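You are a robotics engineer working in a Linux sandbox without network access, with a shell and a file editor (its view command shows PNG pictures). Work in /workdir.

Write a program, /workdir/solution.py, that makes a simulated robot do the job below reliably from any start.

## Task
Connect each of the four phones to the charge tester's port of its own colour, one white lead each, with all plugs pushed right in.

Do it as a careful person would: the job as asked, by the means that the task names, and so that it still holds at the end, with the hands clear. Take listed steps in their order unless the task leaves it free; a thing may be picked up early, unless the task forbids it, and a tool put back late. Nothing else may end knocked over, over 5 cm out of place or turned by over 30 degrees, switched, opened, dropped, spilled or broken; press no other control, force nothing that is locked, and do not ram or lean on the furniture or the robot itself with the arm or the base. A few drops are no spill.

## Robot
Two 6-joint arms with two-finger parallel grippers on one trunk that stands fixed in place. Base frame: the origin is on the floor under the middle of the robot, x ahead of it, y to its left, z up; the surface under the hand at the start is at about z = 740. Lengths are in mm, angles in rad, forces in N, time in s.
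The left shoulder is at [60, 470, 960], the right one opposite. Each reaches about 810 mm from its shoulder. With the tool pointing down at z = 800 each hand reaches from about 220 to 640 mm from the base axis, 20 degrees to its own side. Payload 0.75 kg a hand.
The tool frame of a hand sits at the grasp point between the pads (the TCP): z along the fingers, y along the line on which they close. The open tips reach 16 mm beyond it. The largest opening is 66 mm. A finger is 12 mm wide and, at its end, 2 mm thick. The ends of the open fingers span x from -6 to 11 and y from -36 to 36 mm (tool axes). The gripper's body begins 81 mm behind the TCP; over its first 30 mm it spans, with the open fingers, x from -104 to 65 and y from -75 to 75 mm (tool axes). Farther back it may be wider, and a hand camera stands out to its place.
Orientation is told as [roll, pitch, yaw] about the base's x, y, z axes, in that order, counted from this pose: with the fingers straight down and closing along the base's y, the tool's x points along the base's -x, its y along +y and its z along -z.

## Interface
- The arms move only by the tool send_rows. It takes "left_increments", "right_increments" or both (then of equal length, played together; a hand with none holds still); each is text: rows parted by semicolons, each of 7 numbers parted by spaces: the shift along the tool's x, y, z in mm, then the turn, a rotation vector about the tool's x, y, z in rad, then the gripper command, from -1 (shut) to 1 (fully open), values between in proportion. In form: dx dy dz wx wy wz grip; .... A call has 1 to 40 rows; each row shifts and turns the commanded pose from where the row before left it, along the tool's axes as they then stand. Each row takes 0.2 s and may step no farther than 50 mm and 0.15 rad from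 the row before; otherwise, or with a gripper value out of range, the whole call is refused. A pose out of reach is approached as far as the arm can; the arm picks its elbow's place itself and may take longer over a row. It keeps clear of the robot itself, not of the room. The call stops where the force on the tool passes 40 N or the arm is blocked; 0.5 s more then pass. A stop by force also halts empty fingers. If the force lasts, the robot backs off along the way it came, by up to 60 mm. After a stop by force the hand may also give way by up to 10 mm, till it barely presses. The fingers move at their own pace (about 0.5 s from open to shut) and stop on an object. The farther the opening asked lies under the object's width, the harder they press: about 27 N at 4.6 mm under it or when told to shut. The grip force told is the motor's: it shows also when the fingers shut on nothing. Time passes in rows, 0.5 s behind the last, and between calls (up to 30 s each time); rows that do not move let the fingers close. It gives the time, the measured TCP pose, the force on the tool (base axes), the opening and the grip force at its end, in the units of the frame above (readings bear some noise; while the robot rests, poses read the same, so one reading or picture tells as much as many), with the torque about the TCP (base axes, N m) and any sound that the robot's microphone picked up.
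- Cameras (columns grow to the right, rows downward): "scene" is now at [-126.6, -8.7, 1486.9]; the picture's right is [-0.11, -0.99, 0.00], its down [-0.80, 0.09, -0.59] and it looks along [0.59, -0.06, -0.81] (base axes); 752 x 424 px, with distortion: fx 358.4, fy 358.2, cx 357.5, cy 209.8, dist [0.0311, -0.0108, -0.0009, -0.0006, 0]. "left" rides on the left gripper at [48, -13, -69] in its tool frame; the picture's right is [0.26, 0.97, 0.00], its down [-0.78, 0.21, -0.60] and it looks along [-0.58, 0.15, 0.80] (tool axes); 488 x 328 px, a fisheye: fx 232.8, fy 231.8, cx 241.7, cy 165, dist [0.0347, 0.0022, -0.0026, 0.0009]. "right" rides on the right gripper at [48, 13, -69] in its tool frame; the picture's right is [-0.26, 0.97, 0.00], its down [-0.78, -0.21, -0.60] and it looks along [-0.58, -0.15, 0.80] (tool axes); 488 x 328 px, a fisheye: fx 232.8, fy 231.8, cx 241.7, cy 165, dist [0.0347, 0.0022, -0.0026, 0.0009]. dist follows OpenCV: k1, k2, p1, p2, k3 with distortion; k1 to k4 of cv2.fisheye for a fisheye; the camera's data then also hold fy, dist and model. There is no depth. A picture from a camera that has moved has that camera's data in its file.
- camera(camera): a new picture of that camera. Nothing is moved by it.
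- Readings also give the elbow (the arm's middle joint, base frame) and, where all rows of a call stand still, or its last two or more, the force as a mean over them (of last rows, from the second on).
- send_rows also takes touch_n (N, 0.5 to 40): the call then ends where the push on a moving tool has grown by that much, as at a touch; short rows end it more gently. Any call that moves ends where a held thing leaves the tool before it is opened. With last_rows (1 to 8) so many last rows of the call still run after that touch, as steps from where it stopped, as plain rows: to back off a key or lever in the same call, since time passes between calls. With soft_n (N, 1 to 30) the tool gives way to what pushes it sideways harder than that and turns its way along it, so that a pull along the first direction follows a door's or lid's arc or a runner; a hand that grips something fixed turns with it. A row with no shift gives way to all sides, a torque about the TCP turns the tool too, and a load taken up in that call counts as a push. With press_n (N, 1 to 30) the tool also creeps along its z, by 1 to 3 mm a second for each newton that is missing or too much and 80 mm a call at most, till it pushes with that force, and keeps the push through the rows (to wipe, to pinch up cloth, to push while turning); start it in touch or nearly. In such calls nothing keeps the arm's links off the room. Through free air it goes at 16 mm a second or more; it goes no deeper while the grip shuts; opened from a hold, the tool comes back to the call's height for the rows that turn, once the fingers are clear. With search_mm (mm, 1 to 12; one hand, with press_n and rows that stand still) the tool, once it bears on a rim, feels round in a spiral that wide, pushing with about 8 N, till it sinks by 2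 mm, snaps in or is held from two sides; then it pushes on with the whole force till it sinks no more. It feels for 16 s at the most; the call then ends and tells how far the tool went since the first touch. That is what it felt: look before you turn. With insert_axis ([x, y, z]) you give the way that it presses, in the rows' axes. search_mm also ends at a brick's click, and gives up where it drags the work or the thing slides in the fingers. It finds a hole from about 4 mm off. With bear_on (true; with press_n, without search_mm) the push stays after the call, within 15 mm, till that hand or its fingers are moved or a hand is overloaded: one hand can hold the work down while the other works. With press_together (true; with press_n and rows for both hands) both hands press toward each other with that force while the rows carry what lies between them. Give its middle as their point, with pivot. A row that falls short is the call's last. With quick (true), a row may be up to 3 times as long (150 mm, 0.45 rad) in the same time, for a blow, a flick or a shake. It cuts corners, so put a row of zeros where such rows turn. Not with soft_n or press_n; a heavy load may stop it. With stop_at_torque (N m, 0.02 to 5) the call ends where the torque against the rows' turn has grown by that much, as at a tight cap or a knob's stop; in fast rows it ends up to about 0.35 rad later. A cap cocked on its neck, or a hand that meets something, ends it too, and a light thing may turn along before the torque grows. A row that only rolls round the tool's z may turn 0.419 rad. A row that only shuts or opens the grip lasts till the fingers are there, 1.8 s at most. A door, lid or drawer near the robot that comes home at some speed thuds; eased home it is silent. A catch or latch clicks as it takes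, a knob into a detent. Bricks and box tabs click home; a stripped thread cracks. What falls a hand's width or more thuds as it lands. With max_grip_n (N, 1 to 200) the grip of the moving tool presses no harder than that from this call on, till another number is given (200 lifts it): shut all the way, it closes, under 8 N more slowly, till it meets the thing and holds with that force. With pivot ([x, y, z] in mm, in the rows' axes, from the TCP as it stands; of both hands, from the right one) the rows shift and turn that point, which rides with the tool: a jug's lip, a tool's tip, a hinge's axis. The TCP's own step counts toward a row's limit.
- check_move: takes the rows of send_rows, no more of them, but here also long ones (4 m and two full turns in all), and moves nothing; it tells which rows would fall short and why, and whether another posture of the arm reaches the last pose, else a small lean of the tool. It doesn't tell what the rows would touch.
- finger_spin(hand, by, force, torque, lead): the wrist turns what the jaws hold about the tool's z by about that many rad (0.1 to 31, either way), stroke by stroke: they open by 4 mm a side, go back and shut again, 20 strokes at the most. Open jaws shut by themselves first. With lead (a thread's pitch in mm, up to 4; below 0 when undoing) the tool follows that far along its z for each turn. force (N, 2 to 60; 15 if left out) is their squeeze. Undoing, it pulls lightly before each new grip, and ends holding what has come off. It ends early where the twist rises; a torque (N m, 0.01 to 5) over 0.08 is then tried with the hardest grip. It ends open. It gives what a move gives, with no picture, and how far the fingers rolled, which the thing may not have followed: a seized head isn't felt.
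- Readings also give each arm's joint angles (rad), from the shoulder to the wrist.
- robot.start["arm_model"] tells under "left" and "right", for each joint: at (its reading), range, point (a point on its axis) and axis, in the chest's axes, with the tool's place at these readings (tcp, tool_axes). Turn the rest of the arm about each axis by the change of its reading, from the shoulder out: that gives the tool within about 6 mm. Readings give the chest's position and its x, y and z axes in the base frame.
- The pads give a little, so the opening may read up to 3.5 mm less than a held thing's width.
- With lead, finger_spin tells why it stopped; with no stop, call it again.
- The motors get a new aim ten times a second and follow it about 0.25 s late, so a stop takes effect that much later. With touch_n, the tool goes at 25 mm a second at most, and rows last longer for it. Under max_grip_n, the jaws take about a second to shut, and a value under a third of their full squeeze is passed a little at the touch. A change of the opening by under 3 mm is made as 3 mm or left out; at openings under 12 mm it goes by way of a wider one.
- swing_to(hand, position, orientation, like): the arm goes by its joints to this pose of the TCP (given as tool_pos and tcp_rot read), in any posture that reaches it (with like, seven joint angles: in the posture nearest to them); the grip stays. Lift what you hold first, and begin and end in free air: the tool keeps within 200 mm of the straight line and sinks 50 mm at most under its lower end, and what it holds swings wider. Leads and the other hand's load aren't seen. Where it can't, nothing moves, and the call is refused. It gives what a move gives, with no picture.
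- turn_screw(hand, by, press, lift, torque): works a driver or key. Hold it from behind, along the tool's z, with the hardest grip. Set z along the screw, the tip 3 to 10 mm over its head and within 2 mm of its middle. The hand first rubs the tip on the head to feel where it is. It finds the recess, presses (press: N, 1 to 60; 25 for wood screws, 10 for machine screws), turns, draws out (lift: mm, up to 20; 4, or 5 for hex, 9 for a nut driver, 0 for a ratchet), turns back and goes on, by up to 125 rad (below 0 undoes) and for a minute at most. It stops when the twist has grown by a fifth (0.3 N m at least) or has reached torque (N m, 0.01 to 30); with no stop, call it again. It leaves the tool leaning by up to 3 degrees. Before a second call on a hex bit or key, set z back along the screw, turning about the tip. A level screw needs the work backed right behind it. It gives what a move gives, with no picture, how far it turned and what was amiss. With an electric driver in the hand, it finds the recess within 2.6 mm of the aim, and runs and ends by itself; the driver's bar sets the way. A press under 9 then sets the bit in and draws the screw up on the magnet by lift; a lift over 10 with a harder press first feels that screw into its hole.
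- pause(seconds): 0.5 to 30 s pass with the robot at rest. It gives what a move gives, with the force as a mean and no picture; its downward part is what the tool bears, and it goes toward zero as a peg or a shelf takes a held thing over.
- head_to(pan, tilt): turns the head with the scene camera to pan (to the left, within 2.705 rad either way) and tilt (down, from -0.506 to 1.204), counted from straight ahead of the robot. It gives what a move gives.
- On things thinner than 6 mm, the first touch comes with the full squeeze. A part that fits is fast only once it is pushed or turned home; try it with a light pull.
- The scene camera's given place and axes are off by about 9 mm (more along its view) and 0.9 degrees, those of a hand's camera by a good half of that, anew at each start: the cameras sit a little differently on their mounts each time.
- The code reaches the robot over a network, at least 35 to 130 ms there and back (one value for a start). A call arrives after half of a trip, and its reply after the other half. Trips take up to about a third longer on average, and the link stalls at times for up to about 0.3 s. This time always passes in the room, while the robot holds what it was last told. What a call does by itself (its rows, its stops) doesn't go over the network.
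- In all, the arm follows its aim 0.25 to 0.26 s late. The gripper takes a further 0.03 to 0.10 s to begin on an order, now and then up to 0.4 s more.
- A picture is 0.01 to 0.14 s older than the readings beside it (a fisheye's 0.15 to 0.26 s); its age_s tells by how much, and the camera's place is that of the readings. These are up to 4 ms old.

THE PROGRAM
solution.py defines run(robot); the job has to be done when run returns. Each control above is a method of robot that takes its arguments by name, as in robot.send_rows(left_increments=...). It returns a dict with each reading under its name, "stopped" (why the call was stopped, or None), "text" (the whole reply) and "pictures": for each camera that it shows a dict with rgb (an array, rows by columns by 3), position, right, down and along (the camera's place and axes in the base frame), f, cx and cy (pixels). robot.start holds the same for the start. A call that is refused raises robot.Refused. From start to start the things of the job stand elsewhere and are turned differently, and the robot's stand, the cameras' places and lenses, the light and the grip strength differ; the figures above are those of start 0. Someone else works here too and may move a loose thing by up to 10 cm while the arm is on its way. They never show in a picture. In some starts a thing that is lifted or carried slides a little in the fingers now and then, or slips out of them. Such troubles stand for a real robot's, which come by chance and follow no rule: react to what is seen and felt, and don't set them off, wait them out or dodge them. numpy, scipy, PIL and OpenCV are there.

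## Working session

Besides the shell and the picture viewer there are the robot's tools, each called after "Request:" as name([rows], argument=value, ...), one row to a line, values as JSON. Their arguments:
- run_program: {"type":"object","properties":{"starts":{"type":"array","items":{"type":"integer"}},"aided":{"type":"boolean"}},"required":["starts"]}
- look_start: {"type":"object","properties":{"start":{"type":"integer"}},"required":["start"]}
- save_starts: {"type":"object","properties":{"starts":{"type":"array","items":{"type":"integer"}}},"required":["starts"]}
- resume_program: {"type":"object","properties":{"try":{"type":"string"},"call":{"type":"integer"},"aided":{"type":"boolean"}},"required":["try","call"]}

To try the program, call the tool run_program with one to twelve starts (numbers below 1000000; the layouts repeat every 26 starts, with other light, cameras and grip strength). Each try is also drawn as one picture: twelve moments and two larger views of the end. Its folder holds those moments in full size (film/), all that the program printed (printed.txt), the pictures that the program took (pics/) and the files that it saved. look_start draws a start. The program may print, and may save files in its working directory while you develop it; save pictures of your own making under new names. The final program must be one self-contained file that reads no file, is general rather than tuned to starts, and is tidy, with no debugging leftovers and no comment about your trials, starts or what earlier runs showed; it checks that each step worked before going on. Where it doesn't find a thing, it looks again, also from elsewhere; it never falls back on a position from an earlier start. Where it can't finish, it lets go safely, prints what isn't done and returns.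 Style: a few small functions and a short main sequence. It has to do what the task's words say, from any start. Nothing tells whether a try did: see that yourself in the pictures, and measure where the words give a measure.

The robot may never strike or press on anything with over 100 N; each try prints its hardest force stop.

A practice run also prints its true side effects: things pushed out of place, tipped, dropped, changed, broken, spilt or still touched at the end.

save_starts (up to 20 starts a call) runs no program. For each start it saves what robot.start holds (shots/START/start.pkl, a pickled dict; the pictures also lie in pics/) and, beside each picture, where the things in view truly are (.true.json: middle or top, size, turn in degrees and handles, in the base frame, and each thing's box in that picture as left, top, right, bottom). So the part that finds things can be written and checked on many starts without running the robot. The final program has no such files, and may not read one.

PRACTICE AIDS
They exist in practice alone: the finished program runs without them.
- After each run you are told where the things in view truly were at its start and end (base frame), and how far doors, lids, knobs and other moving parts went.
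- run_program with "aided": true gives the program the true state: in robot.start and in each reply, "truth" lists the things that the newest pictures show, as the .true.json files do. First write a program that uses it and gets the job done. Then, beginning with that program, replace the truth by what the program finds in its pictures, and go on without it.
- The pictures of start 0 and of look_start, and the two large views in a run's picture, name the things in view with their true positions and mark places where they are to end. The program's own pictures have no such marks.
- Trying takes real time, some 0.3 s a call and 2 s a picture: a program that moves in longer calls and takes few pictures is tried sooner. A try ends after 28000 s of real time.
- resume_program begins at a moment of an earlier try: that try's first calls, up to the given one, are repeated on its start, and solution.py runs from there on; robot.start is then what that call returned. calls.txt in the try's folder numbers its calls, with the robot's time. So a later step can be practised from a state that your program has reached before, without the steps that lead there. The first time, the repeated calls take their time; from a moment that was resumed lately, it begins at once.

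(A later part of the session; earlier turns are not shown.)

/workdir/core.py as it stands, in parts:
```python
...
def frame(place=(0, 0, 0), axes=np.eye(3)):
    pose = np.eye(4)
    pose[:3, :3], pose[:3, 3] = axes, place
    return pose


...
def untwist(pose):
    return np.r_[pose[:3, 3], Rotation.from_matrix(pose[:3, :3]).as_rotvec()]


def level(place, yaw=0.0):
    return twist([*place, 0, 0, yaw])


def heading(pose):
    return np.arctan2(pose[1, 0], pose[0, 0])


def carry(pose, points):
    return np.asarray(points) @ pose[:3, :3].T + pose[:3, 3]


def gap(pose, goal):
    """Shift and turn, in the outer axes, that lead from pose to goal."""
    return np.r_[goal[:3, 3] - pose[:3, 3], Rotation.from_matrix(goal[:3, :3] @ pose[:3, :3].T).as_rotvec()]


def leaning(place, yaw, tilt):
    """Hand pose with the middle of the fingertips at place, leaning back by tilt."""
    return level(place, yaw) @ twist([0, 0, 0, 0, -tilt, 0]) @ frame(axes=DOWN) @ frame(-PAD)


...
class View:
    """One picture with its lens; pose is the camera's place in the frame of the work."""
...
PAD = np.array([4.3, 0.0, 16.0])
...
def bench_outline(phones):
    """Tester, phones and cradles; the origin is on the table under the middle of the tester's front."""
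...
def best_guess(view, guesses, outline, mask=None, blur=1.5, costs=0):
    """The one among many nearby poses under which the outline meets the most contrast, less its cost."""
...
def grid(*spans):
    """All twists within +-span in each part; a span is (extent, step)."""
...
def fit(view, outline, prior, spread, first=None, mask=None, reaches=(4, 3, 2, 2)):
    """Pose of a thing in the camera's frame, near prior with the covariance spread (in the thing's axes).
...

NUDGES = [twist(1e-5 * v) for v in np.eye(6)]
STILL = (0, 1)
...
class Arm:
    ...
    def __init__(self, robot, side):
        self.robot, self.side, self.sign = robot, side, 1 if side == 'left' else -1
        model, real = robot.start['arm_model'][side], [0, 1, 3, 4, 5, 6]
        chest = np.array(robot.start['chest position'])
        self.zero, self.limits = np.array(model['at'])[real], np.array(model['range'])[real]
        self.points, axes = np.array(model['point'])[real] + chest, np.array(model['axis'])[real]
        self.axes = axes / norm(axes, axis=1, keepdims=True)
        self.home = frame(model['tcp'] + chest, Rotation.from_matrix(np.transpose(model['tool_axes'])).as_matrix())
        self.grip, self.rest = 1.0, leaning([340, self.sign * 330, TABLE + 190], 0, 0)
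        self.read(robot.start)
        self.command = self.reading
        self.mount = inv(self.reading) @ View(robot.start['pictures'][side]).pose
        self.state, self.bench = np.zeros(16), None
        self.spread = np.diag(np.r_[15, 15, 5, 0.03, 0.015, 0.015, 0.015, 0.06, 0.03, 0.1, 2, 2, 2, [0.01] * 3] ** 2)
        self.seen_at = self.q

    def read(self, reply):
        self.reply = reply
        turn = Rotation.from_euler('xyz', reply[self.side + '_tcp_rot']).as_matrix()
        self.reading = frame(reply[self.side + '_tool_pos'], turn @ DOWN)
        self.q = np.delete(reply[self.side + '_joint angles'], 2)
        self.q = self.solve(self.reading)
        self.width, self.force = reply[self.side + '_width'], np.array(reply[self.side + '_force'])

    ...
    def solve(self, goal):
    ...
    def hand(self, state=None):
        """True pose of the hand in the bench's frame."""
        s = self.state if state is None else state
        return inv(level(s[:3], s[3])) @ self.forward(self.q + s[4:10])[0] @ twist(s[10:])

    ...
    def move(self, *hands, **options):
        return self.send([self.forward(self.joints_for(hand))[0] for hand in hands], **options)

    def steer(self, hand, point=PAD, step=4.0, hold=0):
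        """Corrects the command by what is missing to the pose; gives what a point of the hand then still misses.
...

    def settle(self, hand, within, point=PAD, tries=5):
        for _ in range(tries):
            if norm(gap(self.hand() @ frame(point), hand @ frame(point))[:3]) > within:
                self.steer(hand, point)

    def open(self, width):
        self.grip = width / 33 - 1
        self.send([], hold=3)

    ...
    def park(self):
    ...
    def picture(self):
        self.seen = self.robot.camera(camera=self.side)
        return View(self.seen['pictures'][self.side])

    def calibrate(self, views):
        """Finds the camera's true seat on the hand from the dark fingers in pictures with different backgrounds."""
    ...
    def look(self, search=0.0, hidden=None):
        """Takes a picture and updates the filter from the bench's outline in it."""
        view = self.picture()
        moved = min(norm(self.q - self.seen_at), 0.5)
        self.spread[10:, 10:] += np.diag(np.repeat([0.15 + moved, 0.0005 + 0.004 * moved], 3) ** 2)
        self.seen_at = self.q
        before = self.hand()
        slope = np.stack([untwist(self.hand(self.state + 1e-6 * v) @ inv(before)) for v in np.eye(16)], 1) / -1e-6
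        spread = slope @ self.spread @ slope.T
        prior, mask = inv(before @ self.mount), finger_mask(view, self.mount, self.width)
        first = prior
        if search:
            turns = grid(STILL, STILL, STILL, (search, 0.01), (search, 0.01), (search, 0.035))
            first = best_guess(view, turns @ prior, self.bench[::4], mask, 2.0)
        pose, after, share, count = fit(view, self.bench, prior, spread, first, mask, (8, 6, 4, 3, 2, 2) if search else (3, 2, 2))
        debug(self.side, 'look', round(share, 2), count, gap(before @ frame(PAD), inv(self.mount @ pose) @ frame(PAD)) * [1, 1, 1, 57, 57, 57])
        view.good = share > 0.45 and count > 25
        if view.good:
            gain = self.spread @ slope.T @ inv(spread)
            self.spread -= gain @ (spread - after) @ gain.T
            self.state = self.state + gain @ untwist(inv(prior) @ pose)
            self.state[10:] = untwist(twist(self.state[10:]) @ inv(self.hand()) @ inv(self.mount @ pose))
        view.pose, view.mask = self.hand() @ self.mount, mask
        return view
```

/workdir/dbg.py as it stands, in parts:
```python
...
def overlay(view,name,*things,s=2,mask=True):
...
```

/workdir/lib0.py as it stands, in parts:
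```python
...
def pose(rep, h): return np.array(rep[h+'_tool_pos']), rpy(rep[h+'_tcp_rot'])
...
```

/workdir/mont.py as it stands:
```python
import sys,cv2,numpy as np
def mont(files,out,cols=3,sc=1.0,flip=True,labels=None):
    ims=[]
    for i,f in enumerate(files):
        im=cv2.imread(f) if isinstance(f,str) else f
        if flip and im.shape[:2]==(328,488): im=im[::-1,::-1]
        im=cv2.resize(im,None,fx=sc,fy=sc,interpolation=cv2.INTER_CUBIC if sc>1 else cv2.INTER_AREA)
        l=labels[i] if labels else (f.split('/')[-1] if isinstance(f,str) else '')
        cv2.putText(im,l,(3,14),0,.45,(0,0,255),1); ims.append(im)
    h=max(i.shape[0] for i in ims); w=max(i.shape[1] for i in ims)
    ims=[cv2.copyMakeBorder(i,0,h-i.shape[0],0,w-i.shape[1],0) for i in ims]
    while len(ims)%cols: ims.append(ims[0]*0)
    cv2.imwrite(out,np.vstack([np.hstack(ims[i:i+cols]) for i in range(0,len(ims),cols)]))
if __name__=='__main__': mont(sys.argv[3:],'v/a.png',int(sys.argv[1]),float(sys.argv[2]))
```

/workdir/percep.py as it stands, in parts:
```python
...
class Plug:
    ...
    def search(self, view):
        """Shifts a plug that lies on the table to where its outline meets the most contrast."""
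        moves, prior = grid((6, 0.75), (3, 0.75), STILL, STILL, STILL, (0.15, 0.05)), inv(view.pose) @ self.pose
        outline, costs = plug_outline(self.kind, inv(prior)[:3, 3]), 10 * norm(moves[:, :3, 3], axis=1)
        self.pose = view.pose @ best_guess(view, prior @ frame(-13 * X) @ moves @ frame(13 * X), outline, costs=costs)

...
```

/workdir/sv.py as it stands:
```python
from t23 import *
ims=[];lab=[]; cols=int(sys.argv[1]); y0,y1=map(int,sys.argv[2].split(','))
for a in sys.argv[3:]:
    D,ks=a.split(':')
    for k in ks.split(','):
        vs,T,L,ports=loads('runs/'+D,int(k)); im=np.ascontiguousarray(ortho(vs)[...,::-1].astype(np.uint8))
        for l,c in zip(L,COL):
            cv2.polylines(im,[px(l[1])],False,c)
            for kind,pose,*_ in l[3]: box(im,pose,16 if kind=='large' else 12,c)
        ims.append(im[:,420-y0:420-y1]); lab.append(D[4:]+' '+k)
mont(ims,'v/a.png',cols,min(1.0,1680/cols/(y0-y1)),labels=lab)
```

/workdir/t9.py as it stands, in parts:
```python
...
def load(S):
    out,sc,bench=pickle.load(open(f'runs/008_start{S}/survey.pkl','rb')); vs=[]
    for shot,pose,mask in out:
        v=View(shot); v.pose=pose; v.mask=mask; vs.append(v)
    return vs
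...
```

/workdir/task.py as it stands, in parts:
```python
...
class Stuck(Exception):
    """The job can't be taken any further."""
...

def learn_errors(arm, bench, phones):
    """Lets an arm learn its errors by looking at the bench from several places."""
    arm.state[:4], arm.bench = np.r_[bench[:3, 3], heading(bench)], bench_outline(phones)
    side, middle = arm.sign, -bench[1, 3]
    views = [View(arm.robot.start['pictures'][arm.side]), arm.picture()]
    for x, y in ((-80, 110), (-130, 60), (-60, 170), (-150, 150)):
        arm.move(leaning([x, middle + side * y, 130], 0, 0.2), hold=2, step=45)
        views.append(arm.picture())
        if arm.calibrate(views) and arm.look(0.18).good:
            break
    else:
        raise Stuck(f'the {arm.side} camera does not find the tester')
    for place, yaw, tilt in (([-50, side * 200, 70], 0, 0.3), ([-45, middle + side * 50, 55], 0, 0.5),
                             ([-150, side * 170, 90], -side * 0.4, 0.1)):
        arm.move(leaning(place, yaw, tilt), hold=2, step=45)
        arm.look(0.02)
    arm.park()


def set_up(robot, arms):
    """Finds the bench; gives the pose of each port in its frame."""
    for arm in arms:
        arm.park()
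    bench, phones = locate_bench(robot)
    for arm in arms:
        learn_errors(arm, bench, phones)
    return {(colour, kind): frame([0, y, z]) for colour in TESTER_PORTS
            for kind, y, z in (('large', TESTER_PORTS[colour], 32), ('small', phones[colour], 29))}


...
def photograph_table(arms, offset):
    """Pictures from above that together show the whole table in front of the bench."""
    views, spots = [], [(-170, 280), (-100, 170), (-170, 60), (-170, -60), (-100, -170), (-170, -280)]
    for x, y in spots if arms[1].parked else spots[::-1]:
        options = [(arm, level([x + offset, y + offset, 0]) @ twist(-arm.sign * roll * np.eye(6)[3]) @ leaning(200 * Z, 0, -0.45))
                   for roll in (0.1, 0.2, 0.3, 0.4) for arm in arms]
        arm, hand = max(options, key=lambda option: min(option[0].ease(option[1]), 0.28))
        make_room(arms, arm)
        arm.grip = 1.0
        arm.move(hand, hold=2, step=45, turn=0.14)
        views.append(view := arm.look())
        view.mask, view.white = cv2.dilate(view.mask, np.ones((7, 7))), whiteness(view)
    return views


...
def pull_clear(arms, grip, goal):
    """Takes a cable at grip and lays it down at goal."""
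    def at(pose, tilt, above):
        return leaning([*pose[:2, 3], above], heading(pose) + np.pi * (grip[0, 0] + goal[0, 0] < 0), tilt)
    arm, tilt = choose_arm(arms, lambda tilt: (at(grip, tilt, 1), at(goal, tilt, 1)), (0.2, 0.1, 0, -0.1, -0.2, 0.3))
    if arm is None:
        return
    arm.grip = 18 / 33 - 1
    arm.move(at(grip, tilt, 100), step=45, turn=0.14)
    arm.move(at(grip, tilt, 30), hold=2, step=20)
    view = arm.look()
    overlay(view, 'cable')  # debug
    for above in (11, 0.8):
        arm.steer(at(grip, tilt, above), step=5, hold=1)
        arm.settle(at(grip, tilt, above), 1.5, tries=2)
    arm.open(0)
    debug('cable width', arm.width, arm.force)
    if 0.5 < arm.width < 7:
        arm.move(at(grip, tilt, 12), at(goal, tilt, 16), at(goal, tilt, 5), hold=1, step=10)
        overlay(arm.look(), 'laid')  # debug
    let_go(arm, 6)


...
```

Request:
run_program(starts=[30,2,31,38,39,41], aided=true)

```text
start 30: the program ran to its end; ended at 609 s after 554 calls; force stops 0; side effects: none; picture: runs/020_start30/film.png
truly, at the start (base frame, mm): charging lead middle [282.0, 255.0, 742.0]; small plug middle [393.0, 259.0, 744.0], turned -115.0 degrees; large plug middle [352.0, 168.0, 744.0], turned -115.0 degrees; charging lead middle [270.0, 63.0, 742.0]; small plug middle [380.0, 78.0, 744.0], turned -109.0 degrees; large plug middle [349.0, -17.0, 744.0], turned -109.0 degrees; charging lead middle [338.0, -93.0, 742.0]; small plug middle [435.0, -146.0, 744.0], turned -90.0 degrees; large plug middle [440.0, -46.0, 744.0], turned -92.0 degrees; charging lead middle [247.0, -192.0, 743.0]; small plug middle [351.0, -235.0, 744.0], turned -85.0 degrees; large plug middle [342.0, -127.0, 745.0], turned -82.0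 degrees; green phone middle [546.0, 128.0, 769.0], turned -90.0 degrees; red phone middle [546.0, 220.0, 769.0], turned -90.0 degrees; yellow phone middle [546.0, -178.0, 769.0], turned -90.0 degrees; blue phone middle [546.0, -270.0, 769.0], turned -90.0 degrees
truly, at the end (base frame, mm): charging lead middle [373.0, 133.0, 756.0]; small plug middle [465.0, 221.0, 769.0], turned -90.0 degrees; large plug middle [466.0, 44.0, 772.0], turned -90.0 degrees; charging lead middle [373.0, 39.0, 754.0]; small plug middle [465.0, 128.0, 768.0], turned -90.0 degrees; large plug middle [466.0, -48.0, 772.0], turned -90.0 degrees; charging lead middle [373.0, -90.0, 755.0]; small plug middle [465.0, -179.0, 768.0], turned -90.0 degrees; large plug middle [466.0, -2.0, 772.0], turned -90.0 degrees; charging lead middle [373.0, -183.0, 755.0]; small plug middle [465.0, -271.0, 769.0], turned -90.0 degrees; large plug middle [466.0, -94.0, 772.0], turned -90.0 degrees; coin motor middle [326.0, -417.0, 753.0], turned -90.0 degrees; phone main board middle [408.0, -435.0, 753.0], turned -90.0 degrees; grilled earpiece middle [326.0, -459.0, 753.0], turned -90.0 degrees; headphone module middle [326.0, -501.0, 753.0], turned -90.0 degrees
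All four phones are connected.

start 2: the program ran to its end; ended at 533 s after 450 calls; force stops 0; side effects: none; picture: runs/020_start2/film.png
truly, at the start (base frame, mm): charging lead middle [259.0, 77.0, 741.0]; small plug middle [347.0, 144.0, 744.0], turned -79.0 degrees; large plug middle [366.0, 46.0, 745.0], turned -80.0 degrees; charging lead middle [361.0, 27.0, 742.0]; small plug middle [472.0, 40.0, 744.0], turned -110.0 degrees; large plug middle [439.0, -54.0, 744.0], turned -110.0 degrees; charging lead middle [341.0, -175.0, 742.0]; small plug middle [394.0, -272.0, 744.0], turned -125.0 degrees; large plug middle [452.0, -190.0, 744.0], turned -125.0 degrees; charging lead middle [335.0, -353.0, 742.0]; small plug middle [417.0, -428.0, 744.0], turned -106.0 degrees; large plug middle [445.0, -332.0, 744.0], turned -106.0 degrees; green phone middle [596.0, 28.0, 769.0], turned -90.0 degrees; red phone middle [596.0, 120.0, 769.0], turned -90.0 degrees; yellow phone middle [596.0, -278.0, 769.0], turned -90.0 degrees; blue phone middle [596.0, -370.0, 769.0], turned -90.0 degrees
truly, at the end (base frame, mm): charging lead middle [423.0, 32.0, 756.0]; small plug middle [515.0, 121.0, 769.0], turned -90.0 degrees; large plug middle [516.0, -56.0, 772.0], turned -90.0 degrees; charging lead middle [422.0, -56.0, 756.0]; small plug middle [514.0, 29.0, 769.0], turned -90.0 degrees; large plug middle [516.0, -147.0, 772.0], turned -93.0 degrees; charging lead middle [423.0, -191.0, 755.0]; small plug middle [515.0, -278.0, 769.0], turned -90.0 degrees; large plug middle [516.0, -102.0, 772.0], turned -90.0 degrees; charging lead middle [423.0, -283.0, 756.0]; small plug middle [515.0, -370.0, 769.0], turned -90.0 degrees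; large plug middle [515.0, -194.0, 772.0], turned -90.0 degrees; coin motor middle [376.0, -517.0, 753.0], turned -90.0 degrees; grilled earpiece middle [376.0, -559.0, 753.0], turned -90.0 degrees; phone main board middle [458.0, -535.0, 753.0], turned -90.0 degrees; clamp knob middle [568.0, 420.0, 750.0], turned -90.0 degrees
All four phones are connected.

start 31: the program ran to its end; ended at 453 s after 426 calls; force stops 0; side effects: none; picture: runs/020_start31/film.png
truly, at the start (base frame, mm): charging lead middle [302.0, -8.0, 743.0]; small plug middle [353.0, 90.0, 744.0], turned -54.0 degrees; large plug middle [413.0, 10.0, 744.0], turned -54.0 degrees; charging lead middle [369.0, -7.0, 742.0]; small plug middle [471.0, 38.0, 744.0], turned -93.0 degrees; large plug middle [467.0, -62.0, 744.0], turned -93.0 degrees; charging lead middle [336.0, -140.0, 742.0]; small plug middle [414.0, -219.0, 744.0], turned -109.0 degrees; large plug middle [447.0, -125.0, 744.0], turned -109.0 degrees; charging lead middle [364.0, -349.0, 742.0]; small plug middle [467.0, -390.0, 744.0], turned -85.0 degrees; large plug middle [460.0, -290.0, 744.0], turned -85.0 degrees; green phone middle [596.0, 78.0, 769.0], turned -90.0 degrees; red phone middle [596.0, 170.0, 769.0], turned -90.0 degrees; coin motor middle [376.0, -467.0, 753.0], turned -90.0 degrees; yellow phone middle [596.0, -228.0, 769.0], turned -90.0 degrees
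truly, at the end (base frame, mm): charging lead middle [423.0, 83.0, 755.0]; small plug middle [515.0, 170.0, 769.0], turned -90.0 degrees; large plug middle [516.0, -6.0, 772.0], turned -90.0 degrees; charging lead middle [423.0, -11.0, 755.0]; small plug middle [515.0, 79.0, 769.0], turned -90.0 degrees; large plug middle [516.0, -98.0, 772.0], turned -90.0 degrees; charging lead middle [423.0, -140.0, 755.0]; small plug middle [515.0, -228.0, 769.0], turned -90.0 degrees; large plug middle [516.0, -53.0, 772.0], turned -90.0 degrees; charging lead middle [423.0, -233.0, 756.0]; small plug middle [515.0, -320.0, 769.0], turned -90.0 degrees; large plug middle [516.0, -144.0, 773.0], turned -90.0 degrees; coin motor middle [376.0, -467.0, 753.0], turned -90.0 degrees; grilled earpiece middle [376.0, -509.0, 753.0], turned -90.0 degrees; phone main board middle [458.0, -485.0, 753.0], turned -90.0 degrees; headphone module middle [376.0, -551.0, 753.0], turned -90.0 degrees
All four phones are connected.

start 38: the program ran to its end; ended at 2083 s after 1903 calls; force stops 11, the hardest at 57 N; side effects: none; picture: runs/020_start38/film.png
truly, at the start (base frame, mm): charging lead middle [367.0, 235.0, 742.0]; small plug middle [475.0, 260.0, 744.0], turned -104.0 degrees; large plug middle [453.0, 162.0, 744.0], turned -104.0 degrees; charging lead middle [348.0, -42.0, 742.0]; small plug middle [456.0, -14.0, 744.0], turned -102.0 degrees; large plug middle [436.0, -112.0, 744.0], turned -102.0 degrees; charging lead middle [318.0, -118.0, 743.0]; small plug middle [424.0, -150.0, 744.0], turned -80.0 degrees; large plug middle [408.0, -51.0, 744.0], turned -80.0 degrees; charging lead middle [263.0, -283.0, 741.0]; small plug middle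 [374.0, -284.0, 744.0], turned -64.0 degrees; large plug middle [331.0, -194.0, 744.0], turned -64.0 degrees; yellow phone middle [596.0, -178.0, 769.0], turned -90.0 degrees; blue phone middle [596.0, -270.0, 769.0], turned -90.0 degrees; coin motor middle [376.0, -417.0, 753.0], turned -90.0 degrees; phone main board middle [458.0, -435.0, 753.0], turned -90.0 degrees
truly, at the end (base frame, mm): charging lead middle [369.0, 230.0, 743.0]; small plug middle [481.0, 262.0, 744.0], turned -101.0 degrees; large plug middle [453.0, 162.0, 744.0], turned -100.0 degrees; charging lead middle [390.0, -22.0, 750.0]; small plug middle [442.0, 77.0, 745.0], turned -66.0 degrees; large plug middle [516.0, -48.0, 772.0], turned -90.0 degrees; charging lead middle [422.0, -51.0, 749.0]; small plug middle [518.0, -125.0, 761.0], turned -127.0 degrees; large plug middle [515.0, -2.0, 772.0], turned -91.0 degrees; charging lead middle [420.0, -130.0, 747.0]; small plug middle [505.0, -237.0, 744.0], turned -131.0 degrees; large plug middle [512.0, -86.0, 769.0], turned -116.0 degrees; coin motor middle [376.0, -417.0, 753.0], turned -90.0 degrees; grilled earpiece middle [376.0, -459.0, 753.0], turned -90.0 degrees; phone main board middle [458.0, -435.0, 753.0], turned -90.0 degrees; headphone module middle [376.0, -501.0, 753.0], turned -90.0 degrees
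Not connected: red, yellow, green, blue

start 39: the program ran to its end; ended at 540 s after 479 calls; force stops 0; side effects: none; picture: runs/020_start39/film.png
truly, at the start (base frame, mm): charging lead middle [290.0, 135.0, 743.0]; small plug middle [387.0, 189.0, 744.0], turned -88.0 degrees; large plug middle [392.0, 89.0, 744.0], turned -88.0 degrees; charging lead middle [345.0, 91.0, 742.0]; small plug middle [444.0, 141.0, 744.0], turned -90.0 degrees; large plug middle [445.0, 41.0, 744.0], turned -90.0 degrees; charging lead middle [313.0, -37.0, 742.0]; small plug middle [406.0, -97.0, 744.0], turned -96.0 degrees; large plug middle [418.0, 3.0, 744.0], turned -96.0 degrees; charging lead middle [325.0, -259.0, 742.0]; small plug middle [436.0, -264.0, 744.0], turned -66.0 degrees; large plug middle [396.0, -172.0, 744.0], turned -66.0 degrees; coin motor middle [376.0, -367.0, 753.0], turned -90.0 degrees; yellow phone middle [596.0, -128.0, 769.0], turned -90.0 degrees; blue phone middle [596.0, -220.0, 769.0], turned -90.0 degrees; green phone middle [596.0, 178.0, 769.0], turned -90.0 degrees
truly, at the end (base frame, mm): charging lead middle [423.0, 91.0, 757.0]; small plug middle [515.0, 178.0, 769.0], turned -90.0 degrees; large plug middle [516.0, 2.0, 772.0], turned -90.0 degrees; charging lead middle [423.0, 179.0, 755.0]; small plug middle [514.0, 270.0, 769.0], turned -90.0 degrees; large plug middle [516.0, 94.0, 772.0], turned -90.0 degrees; charging lead middle [423.0, -41.0, 754.0]; small plug middle [515.0, -128.0, 769.0], turned -90.0 degrees; large plug middle [516.0, 48.0, 772.0], turned -89.0 degrees; charging lead middle [423.0, -133.0, 755.0]; small plug middle [515.0, -221.0, 769.0], turned -90.0 degrees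; large plug middle [516.0, -44.0, 772.0], turned -90.0 degrees; coin motor middle [376.0, -367.0, 753.0], turned -90.0 degrees; grilled earpiece middle [376.0, -409.0, 753.0], turned -90.0 degrees; headphone module middle [376.0, -451.0, 753.0], turned -90.0 degrees; phone main board middle [458.0, -385.0, 753.0], turned -90.0 degrees
All four phones are connected.

start 41: the program ran to its end; ended at 685 s after 581 calls; force stops 0; side effects: none; picture: runs/020_start41/film.png
truly, at the start (base frame, mm): charging lead middle [261.0, 117.0, 741.0]; small plug middle [367.0, 146.0, 744.0], turned -101.0 degrees; large plug middle [349.0, 48.0, 745.0], turned -102.0 degrees; charging lead middle [339.0, 87.0, 742.0]; small plug middle [446.0, 114.0, 744.0], turned -103.0 degrees; large plug middle [426.0, 16.0, 744.0], turned -103.0 degrees; charging lead middle [317.0, -65.0, 742.0]; small plug middle [411.0, -123.0, 744.0], turned -95.0 degrees; large plug middle [421.0, -24.0, 744.0], turned -95.0 degrees; charging lead middle [368.0, -272.0, 742.0]; small plug middle [477.0, -293.0, 744.0], turned -74.0 degrees; large plug middle [450.0, -197.0, 744.0], turned -74.0 degrees; green phone middle [596.0, 128.0, 769.0], turned -90.0 degrees; red phone middle [596.0, 220.0, 769.0], turned -90.0 degrees; yellow phone middle [596.0, -178.0, 769.0], turned -90.0 degrees; coin motor middle [376.0, -417.0, 753.0], turned -90.0 degrees
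truly, at the end (base frame, mm): charging lead middle [423.0, 131.0, 755.0]; small plug middle [515.0, 221.0, 769.0], turned -90.0 degrees; large plug middle [516.0, 44.0, 772.0], turned -90.0 degrees; charging lead middle [423.0, 42.0, 755.0]; small plug middle [515.0, 129.0, 769.0], turned -90.0 degrees; large plug middle [516.0, -48.0, 771.0], turned -90.0 degrees; charging lead middle [423.0, -90.0, 754.0]; small plug middle [515.0, -178.0, 769.0], turned -90.0 degrees; large plug middle [516.0, -2.0, 772.0], turned -90.0 degrees; charging lead middle [423.0, -183.0, 755.0]; small plug middle [515.0, -271.0, 769.0], turned -90.0 degrees; large plug middle [516.0, -94.0, 772.0], turned -90.0 degrees; coin motor middle [376.0, -417.0, 753.0], turned -90.0 degrees; grilled earpiece middle [376.0, -459.0, 753.0], turned -90.0 degrees; phone main board middle [458.0, -435.0, 753.0], turned -90.0 degrees; headphone module middle [376.0, -501.0, 753.0], turned -90.0 degrees
All four phones are connected.
```

```bash
cd /workdir && cat > lg.sh <<'E'
#!/bin/bash
grep -E "^===|^ENTER|^closed|^cable|^TRUE|^SHORT|^SWING|^SEAT" runs/$1/dbg.txt | sed -E 's/=== order //; s/blocking //; s/'"'"'//g; s/  +/ /g' | cut -c1-130 | sed -n "${2:-1},${3:-60}p"
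E
chmod +x lg.sh; grep -E "^bench|^calibrate" runs/020_start38/dbg.txt | cut -c1-200; ./lg.sh 020_start38 1 50
```

```text
bench 1.85 0.76 655 [0.41 0.36 0.25 0.45] {'red': 245, 'yellow': -153, 'green': 153, 'blue': -245} [543.03 -38.58 743.8   -0.     0.01  -0.01]
calibrate 1.0
calibrate 0.99
[yellow, green, blue, red] [(1, small)] next yellow small [] pic 1
SHORT [stopped in row 1 (left hand): the force on the tool passed its limit at 40 N (the readings are from after the stop); the co
cable width 15.7 [0.5 1.4 3.4]
[yellow, red, green, blue] [(2, small)] next yellow small [pull] pic 2
SHORT [stopped in row 1 (left hand): the force on the tool passed its limit at 42 N (the readings are from after the stop); the co
cable width 13.3 [ 2.7 -4.6 2. ]
[yellow, green, blue, red] [(1, small)] next yellow small [pull, pull] pic 3
SHORT [stopped in row 1 (left hand): the force on the tool passed its limit at 44 N (the readings are from after the stop); the co
cable width 8.4 [ 5.4 -6.4 5. ]
[yellow, red, green, blue] [(2, small)] next yellow small [pull, pull, pull] pic 4
SHORT [stopped in row 2 (left hand): the force on the tool passed its limit at 40 N (the readings are from after the stop); the co
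cable width 2.0 [-2.4 3. -0.9]
[yellow, green, red, blue] [] next yellow small [pull, pull, pull, pull] pic 6
closed 11.0 12
TRUE right small [0.34 0.6 0.65] -0.2 pitch -0.0 92 [763.0, 773.0]
ENTER small [-1. 0.41 1.03] [0.14 0.73 0.31] [ 7.42 -0.64 0.1 ] 0 [-2.4 -1.2 5.6] True
[yellow, red, green, blue] [] next yellow large [] pic 11
closed 15.1 16
TRUE right large [ 1.3 -0.22 0.44] -0.4 pitch -0.2 92 [770.0, 781.0]
ENTER large [-1.3 -0.21 -0.55] [ 0.94 0.7 -0.51] [ 9.04 -0.51 -0.26] 0 [-0.7 -4.2 0.2] True
[red, green, blue] [] next red small [] pic 16
[red, green, blue] [] next red small [connect] pic 17
closed 11.0 12
TRUE left small [-12.78 14.67 3.2 ] -0.3 pitch -0.3 102 [759.0, 775.0]
SHORT [stopped in row 3 (left hand): the force on the tool passed its limit at 40 N (the readings are from after the stop); the co
ENTER small [-8.95 -4.56 -3.52] [-9.57 -4.72 -3.2 ] [-9.8 -5.05 -3.03] 0 [-4.9 1.4 2.9] False
[green, red, blue] [] next green small [connect, connect] pic 23
SHORT [stopped in row 1 (left hand): the force on the tool passed its limit at 40 N (the readings are from after the stop); the co
cable width 8.4 [ 1.6 -2. 2.5]
[red, green, blue] [] next red large [connect, connect, pull] pic 24
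[green, blue, red] [] next green small [connect, connect, pull, connect] pic 25
[green, blue, red] [] next green large [connect, connect, pull, connect, connect] pic 26
cable width 2.3 [-1. -0.8 10.9]
[blue, red, green] [] next blue small [connect, connect, pull, connect, connect, pull] pic 28
closed 11.0 12
TRUE right small [ 1.75 0.19 -0.11] -0.1 pitch 2.0 90 [764.0, 773.0]
ENTER small [-0.57 1.31 -0.6 ] [ 1.41 1.52 -0.5 ] [ 7.54 -0.73 -0.1 ] 0 [3.4 1.1 0.8] True
[blue, red, green] [] next blue large [] pic 33
closed 14.8 16
TRUE right large [ 0.65 0.19 -0.23] 0.1 pitch 0.3 90 [768.0, 778.0]
ENTER large [-1.9 0.25 0.34] [ 0.2 -0.04 -0.22] [ 9.63 -0.28 -0.31] 0 [-0.9 -0.4 3.3] True
[red, green] [] next red small [] pic 38
[green, red] [] next green large [connect] pic 39
closed 14.8 16
TRUE right large [ 0.29 -0.68 -0.97] -0.1 pitch -0.2 91 [768.0, 778.0]
ENTER large [-1.38 -0.48 0.11] [-0.31 -0.65 -0.44] [ 9.11 -0.52 -0.85] 0 [-0.2 -2.3 0.2] True
[green, red] [] next green small [] pic 44
closed 11.0 12
TRUE left small [-5.73 13.86 0.93] 0.4 pitch 0.1 92 [761.0, 771.0]
ENTER small [-9.3 -5.28 -5.33] [-8.78 -6.08 -5.98] [-8.55 -6.75 -6.26] 0 [-32.3 9.2 7.2] False
```

```bash
cd /workdir && sed -n 1,34p runs/020_start38/dbg.txt | cut -c1-150; grep "^left look" runs/020_start38/dbg.txt | awk '{printf "%s/%s ",$3,$4}' | cut -c1-700
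```

```text
bench 1.85 0.76 655 [0.41 0.36 0.25 0.45] {'red': 245, 'yellow': -153, 'green': 153, 'blue': -245} [543.03 -38.58 743.8   -0.     0.01  -0.01]
calibrate 1.0
left look 0.5 239 [ 6.68 -0.51 10.47  1.98 -4.77 -1.7 ]
left look 0.45 132 [ 6.09 -1.64 -1.61 -0.45 -0.2   0.03]
left look 0.3 97 [ 1.15  0.96 -1.87  0.06 -0.   -0.08]
left look 0.25 92 [-0.3  -1.11 -2.71  0.59  0.34 -0.43]
calibrate 0.99
right look 0.92 484 [14.11 -6.19  4.21 -0.79 -2.43  2.37]
right look 0.85 181 [-0.5  -1.29  1.15  0.04 -0.2  -0.04]
right look 0.92 407 [ 0.94 -0.02 -0.9   0.05  0.16  0.08]
right look 0.99 353 [-0.47  0.31 -0.41 -0.1   0.1   0.05]
left look 0.23 30 [ 2.52  0.84  1.33  0.31  0.09 -0.18]
left look 0.23 52 [ 1.46 -0.14 -0.56  0.78  0.61 -0.4 ]
left look 0.09 32 [-0.75 -0.57  0.54 -0.22 -0.01  0.14]
right look 0.98 394 [-0.2   0.15 -0.54  0.    0.05 -0.03]
right look 0.85 189 [-0.67  0.27  0.07  0.03 -0.12 -0.03]
right look 0.87 116 [-0.27  0.23 -0.14  0.01 -0.07 -0.08]
SURVEY 0 0 [(None, 2, 0, [[-119, -25], [-102, -124]]), (None, 2, 1, [[-195, -168], [-152, -258]]), (None, 7, 4, [[-91, -86], [-68, 21]]), (None, 6, 9,
=== order ['yellow', 'green', 'blue', 'red'] blocking [(1, 'small')] next yellow small [] pic 1
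clear_place [-68.96  21.35] -> [-68.44  61.84] slack 0 [0. 0. 0. 0. 0. 0. 0. 0. 0. 0.]
grip left 0.3 0.25 [0.2  0.29]
left look 0.1 19 [-0.74  0.06  0.52  0.17  0.08  0.1 ]
steer [0.37 0.21 0.2 ] [ 0.21  0.12 -0.23] [ 1.  9. 12. -6. -7.  2.] [  2.  38.  22. -13. -48.  19.] [ 1.3 -1.5  2. ]
steer [ 0.49  1.08 -7.88] [-0.03  0.44  0.29] [ -3.  25.   7.   1. -13.   3.] [ -1.  21.  -7.  -1. -10.  -2.] [-11.6  13.3  13.4]
steer [ 0.35  1.33 -7.71] [0.14 0.18 0.22] [ -5.  39.   6.   0. -22.   7.] [-4. 16. -5.  6. -7.  0.] [-9.1 11.  22.9]
steer [ 0.54  2.76 -7.62] [ 0.46  0.24 -0.04] [ -8.  51.   6.  -1. -26.   4.] [-2. 14. -1. -1. -8.  4.] [-14.5  14.9  25.2]
SHORT ['stopped in row 1 (left hand): the force on the tool passed its limit at 40 N (the readings are from after the stop); the commanded pose is now
cable width 15.7 [0.5 1.4 3.4]
left look 0.25 33 [ 2.58  0.55  1.59  0.25 -0.01 -0.38]
left look 0.25 55 [ 1.44  0.48 -0.08  0.58  0.72 -0.42]
left look 0.09 32 [-0.97 -0.01  1.24 -0.13  0.06  0.16]
right look 0.98 379 [ 0.3  -0.37 -0.55 -0.04  0.14  0.12]
right look 0.85 190 [ 0.01  0.24  0.24  0.01 -0.24 -0.05]
right look 0.88 112 [-0.14  0.07 -0.04  0.   -0.04 -0.08]
0.5/239 0.45/132 0.3/97 0.25/92 0.23/30 0.23/52 0.09/32 0.1/19 0.25/33 0.25/55 0.09/32 0.13/24 0.16/20 0.2/44 0.11/38 0.1/20 0.24/31 0.25/55 0.24/85 0.12/24 0.03/1 0.27/33 0.25/56 0.11/37 0.12/49 0.23/51 0.25/33 0.12/48 0.25/55 0.23/30 0.24/19 0.22/45 0.2/62 0.11/5 0.24/31 0.24/53 0.11/38 0.21/78 0.19/39 0.23/16 0.32/45 0.29/87 0.06/4 0.0/0 0.0/0 0.07/7 0.1/9 0.04/2 0.23/29 0.2/44 0.09/30 0.2/73 0.24/47 0.26/18 0.31/42 0.28/84 0.12/18 0.25/28 0.16/35 0.27/91 0.21/75 0.24/46 0.24/15 0.35/43 0.27/77 0.19/38 0.24/32 0.26/58 0.23/79 0.24/80 0.25/48 0.23/16 0.33/42 0.28/80 0.17/33 0.24/31 0.24/54 0.16/55 0.27/93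 0.27/53 0.23/15 0.34/43 0.27/78 0.11/42 0.23/50 0.24/30 0.22/15 0.25/49 0.24/71 0.12/
```

Request:
save_starts(starts=[38])

```text
shots/38: start.pkl, pics/000_scene.true.json, pics/000_right.true.json, pics/000_left.true.json
```

```bash
cd /workdir && ls runs/020_start38/pics | head -24 | tr '\n' ' '; cat runs/020_start38/pics/$(ls runs/020_start38/pics | grep left.json | head -1); for d in runs/01[456]_* runs/020_*; do echo -n "$(basename $d) "; for s in left right; do grep -m4 "^$s look" $d/dbg.txt | awk '{printf "%s ",$3}'; echo -n "| "; done; echo; done
```

```text
000_left.json 000_left.png 000_right.json 000_right.png 000_scene.json 000_scene.png 006_scene.json 006_scene.png 007_left.json 007_left.png 009_left.json 009_left.png 010_left.json 010_left.png 013_left.json 013_left.png 015_left.json 015_left.png 017_left.json 017_left.png 021_right.json 021_right.png 023_right.json 023_right.png {"position": [231.7, 65.2, 1121.5], "right": [-0.2538, 0.9672, 0.0115], "down": [0.7802, 0.1977, 0.5935], "along": [0.5718, 0.1595, -0.8048], "f": 232.8, "cx": 241.7, "cy": 165.0, "fy": 231.8, "dist": [0.0347, 0.0022, -0.0026, 0.0009], "model": "fisheye", "age_s": 0.215}014_start1 0.9 0.84 0.95 0.91 | 0.94 0.86 0.91 0.99 | 
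014_start11 0.94 0.85 0.95 0.96 | 0.96 0.82 0.92 0.97 | 
014_start14 0.91 0.89 0.92 0.94 | 0.9 0.89 0.84 0.98 | 
014_start3 0.92 0.83 0.93 0.95 | 0.95 0.81 0.9 0.98 | 
014_start6 0.92 0.9 0.92 0.97 | 0.8 0.86 0.89 0.97 | 
014_start9 0.97 0.85 0.93 0.95 | 0.94 0.91 0.93 0.99 | 
015_start0 0.95 0.86 0.93 0.95 | 0.96 0.86 0.9 1.0 | 
015_start11 0.93 0.85 0.95 0.95 | 0.96 0.84 0.92 0.97 | 
015_start14 0.9 0.89 0.91 0.93 | 0.92 0.89 0.85 0.96 | 
015_start2 0.96 0.9 0.92 0.94 | 0.91 0.79 0.86 0.99 | 
015_start3 0.92 0.84 0.95 0.95 | 0.95 0.79 0.89 0.98 | 
015_start9 0.96 0.86 0.93 0.96 | 0.94 0.91 0.94 1.0 | 
016_start27 0.86 0.85 0.92 0.93 | 0.85 0.84 0.89 0.99 | 
016_start30 0.9 0.89 0.93 0.96 | 0.93 0.86 0.92 0.99 | 
016_start33 0.87 0.8 0.89 0.95 | 0.94 0.86 0.97 0.99 | 
016_start36 0.88 0.83 0.94 0.95 | 0.95 0.87 0.88 0.96 | 
020_start2 0.96 0.9 0.9 0.92 | 0.89 0.8 0.85 0.99 | 
020_start30 0.89 0.9 0.93 0.95 | 0.93 0.85 0.92 1.0 | 
020_start31 0.96 0.87 0.9 0.96 | 0.96 0.87 0.94 0.99 | 
020_start38 0.5 0.45 0.3 0.25 | 0.92 0.85 0.92 0.99 | 
020_start39 0.94 0.86 0.92 0.94 | 0.96 0.88 0.95 0.98 | 
020_start41 0.87 0.89 0.92 0.96 | 0.95 0.85 0.91 0.97 | 
```

```bash
cd /workdir && cat > t40.py <<'E'
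from t31 import *
import json,re,time
from PIL import Image
def shot(f):
    s=json.load(open(f+'.json')); s['rgb']=np.array(Image.open(f+'.png').convert('RGB')); return s
def setup(run,side):
    class R: start=pickle.load(open('shots/0/start.pkl','rb'))
    a=Arm(R,side); fs=sorted(f[:-4] for f in glob.glob(f'{run}/pics/*_{side}.png'))[:4]
    S=[shot(f) for f in fs]
    l=[l for l in open(run+'/dbg.txt') if l.startswith('bench')][0]; b=np.array(re.findall(r'\[([^\]]*)\]',l)[-1].split(),float); ph=eval(re.search(r'\{.*\}',l)[0])
    a.state[:4]=[*b[:3],b[5]]; a.bench=bench_outline(ph)
    a.q=a.solve(a.rest); a.reading=View(S[3]).pose@inv(a.mount); a.q=a.seen_at=a.solve(a.reading); a.width=66
    a.calibrate([View(s) for s in S[:3]]); a.picture=lambda: View(S[3])
    return a,b
def debug(*a): pass
if __name__=='__main__':
    a,b=setup('runs/020_start38','left'); v=a.picture(); v.pose=a.hand()@a.mount; NPIC[0]=0; os.chdir('/tmp')
    overlay(v,'x',(np.eye(4),a.bench)); v=a.look(0.18); overlay(v,'x',(np.eye(4),a.bench)); os.chdir('/workdir')
    mont([cv2.imread(f'/tmp/o00{k}_x.jpg') for k in (1,2)],'v/a.png',2,0.85); print(b,untwist(a.mount))
E
python t40.py; python -c "
import json
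for t in json.load(open('/workdir/shots/38/pics/000_scene.true.json')): print(t) if 'phone' in str(t.get('name')) and 'main' not in t['name'] else 0" 2>&1 | cut -c1-130 | head -4
```

```text
[543.03 -38.58 743.8   -0.     0.01  -0.01] [ 48.24 -16.24 -74.02  -0.54  -0.42   1.26]
Traceback (most recent call last):
  File "<string>", line 3, in <module>
    for t in json.load(open('/workdir/shots/38/pics/000_scene.true.json')): print(t) if 'phone' in str(t.get('name')) and 'main' n
                                                                                                       ^^^^^
```

View /workdir/v/a.png

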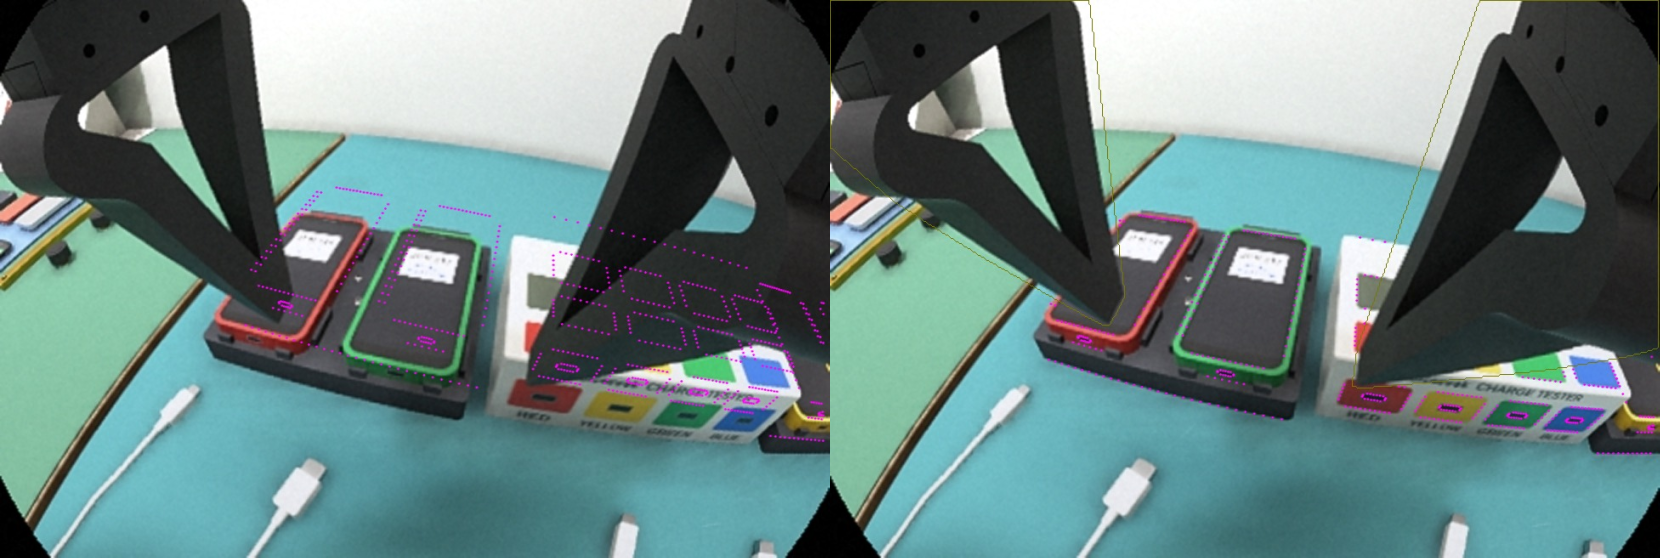

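```bash
cd /workdir && python - <<'E'
s=open('core.py').read()
a=s.index("        first = prior\n        if search:"); b=s.index("        debug(self.side, 'look'")
s=s[:a]+'''        if search:
            pose, after, share, count = find_again(view, self.bench, prior, spread, mask, search)
        else:
            pose, after, share, count = fit(view, self.bench, prior, spread, prior, mask, (3, 2, 2))
'''+s[b:]
s=s.replace("view.good = share > 0.45 and count > 25","view.good = share > (0.65 if search else 0.45) and count > 25")
s=s.replace('''NUDGES = [twist''','''def find_again(view, outline, prior, spread, mask, search):
    """Like fit, for a camera that may be turned away from its prior by up to search."""
    turns, fits = grid(STILL, STILL, STILL, (search, 0.01), (search, 0.01), (search, 0.035)), []
    for shift in (0 * X, X - Z, Z - X, Y, -Y, X + Z, -X - Z):
        first = best_guess(view, turns @ prior @ frame(90 * search * shift), outline[::4], mask, 2.0)
        fits.append(fit(view, outline, prior, spread, first, mask, (8, 6, 4, 3, 2, 2)))
        if fits[-1][2] > 0.8:
            break
    return max(fits, key=lambda result: result[2])


NUDGES = [twist''')
s=s.replace('''        self.state, self.bench = np.zeros(16), None
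        self.spread = np.diag(np.r_[15, 15, 5, 0.03, 0.015, 0.015, 0.015, 0.06, 0.03, 0.1, 2, 2, 2, [0.01] * 3] ** 2)
        self.seen_at = self.q
''','''
    def reset(self, bench, outline):
        """Starts the filter anew from the bench's rough pose."""
        self.state, self.bench, self.seen_at = np.r_[bench[:3, 3], heading(bench), np.zeros(12)], outline, self.q
        self.spread = np.diag(np.r_[15, 15, 5, 0.03, 0.015, 0.015, 0.015, 0.06, 0.03, 0.1, 2, 2, 2, [0.01] * 3] ** 2)
''')
s=s.replace('''    def settle(self, hand, within, point=PAD, tries=5):
        for _ in range(tries):
            if norm(gap(self.hand() @ frame(point), hand @ frame(point))[:3]) > within:
                self.steer(hand, point)
''','''    def settle(self, hand, within, tries):
        """Steers until the fingertips are that near to the pose, unless they bear on something."""
        for _ in range(tries):
            if norm(carry(self.hand(), PAD) - carry(hand, PAD)) > within and self.force[2] < 14:
                self.steer(hand)
''')
open('core.py','w').write(s)
s=open('task.py').read()
a=s.index("def learn_errors"); b=s.index("def set_up")
s=s[:a]+'''def learn_errors(arm, bench, phones):
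    """Lets an arm learn its errors by looking at the bench from several places."""
    def sees_bench(place, yaw, tilt):
        arm.move(leaning(place, yaw, tilt), hold=2, step=45)
        return arm.look(0.03).good

    side, middle = arm.sign, -bench[1, 3]
    views = [View(arm.robot.start['pictures'][arm.side]), arm.picture()]
    for x, y in ((-80, 110), (-130, 60), (-60, 170), (-150, 150)):
        arm.reset(bench, bench_outline(phones))
        arm.move(leaning([x, middle + side * y, 130], 0, 0.2), hold=2, step=45)
        views.append(arm.picture())
        if arm.calibrate(views) and arm.look(0.18).good:
            if sum([sees_bench([-50, side * 200, 70], 0, 0.3), sees_bench([-45, middle + side * 50, 55], 0, 0.5),
                    sees_bench([-150, side * 170, 90], -side * 0.4, 0.1)]) > 1:
                return arm.park()
    raise Stuck(f'the {arm.side} camera does not find the tester')


'''+s[b:]
s=s.replace('''        views.append(view := arm.look())
''','''        view = arm.look()
        views.append(view := view if view.good else arm.look(0.05))
''')
open('task.py','w').write(s)
s=open('t40.py').read()
s=s.replace("a.state[:4]=[*b[:3],b[5]]; a.bench=bench_outline(ph)","a.reset(level(b[:3],b[5]),bench_outline(ph))")
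open('t40.py','w').write(s)
E
cat > t41.py <<'E'
from t40 import *
import t31,copy
rng=np.random.default_rng(0); res=[]; F=t31.__dict__['fit']; log=[]
def fit2(*a,**k):
    r=F(*a,**k); log.append(r[2]); return r
t31.__dict__['fit']=fit2
for run in sorted(glob.glob('runs/016_*')+glob.glob('runs/020_*')):
    for side in ('left','right'):
        a0,b=setup(run,side)
        for k in range(4):
            a=copy.copy(a0); a.spread=a0.spread.copy(); a.state=a0.state+np.r_[rng.uniform(-20,20,2),rng.uniform(-8,8),rng.uniform(-.03,.03),np.zeros(12)]
            log.clear(); t=time.time(); g=a.look(0.18).good; res.append((g,len(log),log[0],max(log),time.time()-t))
res=np.array(res); print(len(res),'good',res[:,0].sum(),'first try',(res[:,2]>.65).sum(),'time',res[:,4].mean()); print(res[res[:,1]>1])
E
time python t41.py
```

```text
80 good 80.0 first try 76 time 0.4729612976312637
[[1.   3.   0.45 0.87 1.1 ]
 [1.   2.   0.61 0.9  0.82]
 [1.   3.   0.51 0.94 0.98]
 [1.   2.   0.46 0.88 1.03]]
real	0m48.445s
user	0m46.497s
sys	0m3.440s
```

```bash
cd /workdir && cat > sm.py <<'E'
import sys,glob,re
for d in sorted(sum((glob.glob(f'runs/{r}_start*' if '_' not in r else f'runs/{r}') for r in sys.argv[1:]),[])):
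    out=[]
    for l in open(d+'/dbg.txt'):
        if l.startswith('==='):
            m=re.search(r'next (\w)\w* (\w).* pic (\d+)',l); out.append(f' {m[1]}{m[2].upper()}@{m[3]}:')
        elif l.startswith('clear_place'): out.append('pull')
        elif l.startswith('cable width'): out.append(f'({l.split()[2]})')
        elif l.startswith('closed'): out.append('c' if abs(float(l.split()[1])+1.15-float(l.split()[2]))<1 else f'c({l.split()[1]})')
        elif l.startswith('ENTER'): out.append('+' if 'True' in l else '-')
        elif l.startswith('SHORT'): out.append('!F' if 'force' in l else '!S')
        elif l.startswith('SWING'): out.append('!W')
        elif l.startswith('DROP'): out.append('D')
        elif l.startswith('ROLL'): out.append('R')
        elif l.startswith('SEAT'):
            v=float(re.search(r'\[\s*(\S+)',l)[1]); out.append(f' seat{v:.1f}' if v<-.6 else '')
    print(d[5:],''.join(out)[:900])
E
python sm.py 020_start30 020_start2 020_start31 020_start39 020_start41; python sv.py 4 300,-250 020_start41:0,1,2,3,4,5,6,7,8,9,10,11
```

```text
020_start2  yS@1:c+ yL@6:c+ bS@11:c+ bL@16:c+ gS@21:c+ gL@26:c+ rS@31:pull(1.9) rS@33:c+ rL@38:c+ seat-0.7
020_start30  gL@1:pull(2.6) gL@3:c+ gS@8:c+ rS@13:c+ rL@18:c--- rL@27:c+ bL@32:pull(2.2) bL@34:c+ bS@39:c+ yL@44:c+ yS@49:c+
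020_start31  rS@1:c+ rL@6:c+ gL@11:c+ gS@16:c+ yS@21:c+ yL@26:c+ bS@31:c+ bL@36:c+
020_start39  rL@1:pull(2.2) rL@3:c+ rS@8:c+ yS@13:c+ yL@18:c+ bS@23:c+ bL@28:c+ gS@33:pull(1.9) gS@35:c+ gL@40:c+
020_start41  yL@1:pull(2.6) yL@3:c+ yS@8:c+ bS@13:c+ bL@18:c+ rL@23:pull(1.9) rL@25:c+ rS@30:pull(2.6) rS@32:c+ gS@37:c--- gS@46:c+ gL@51:c+
```

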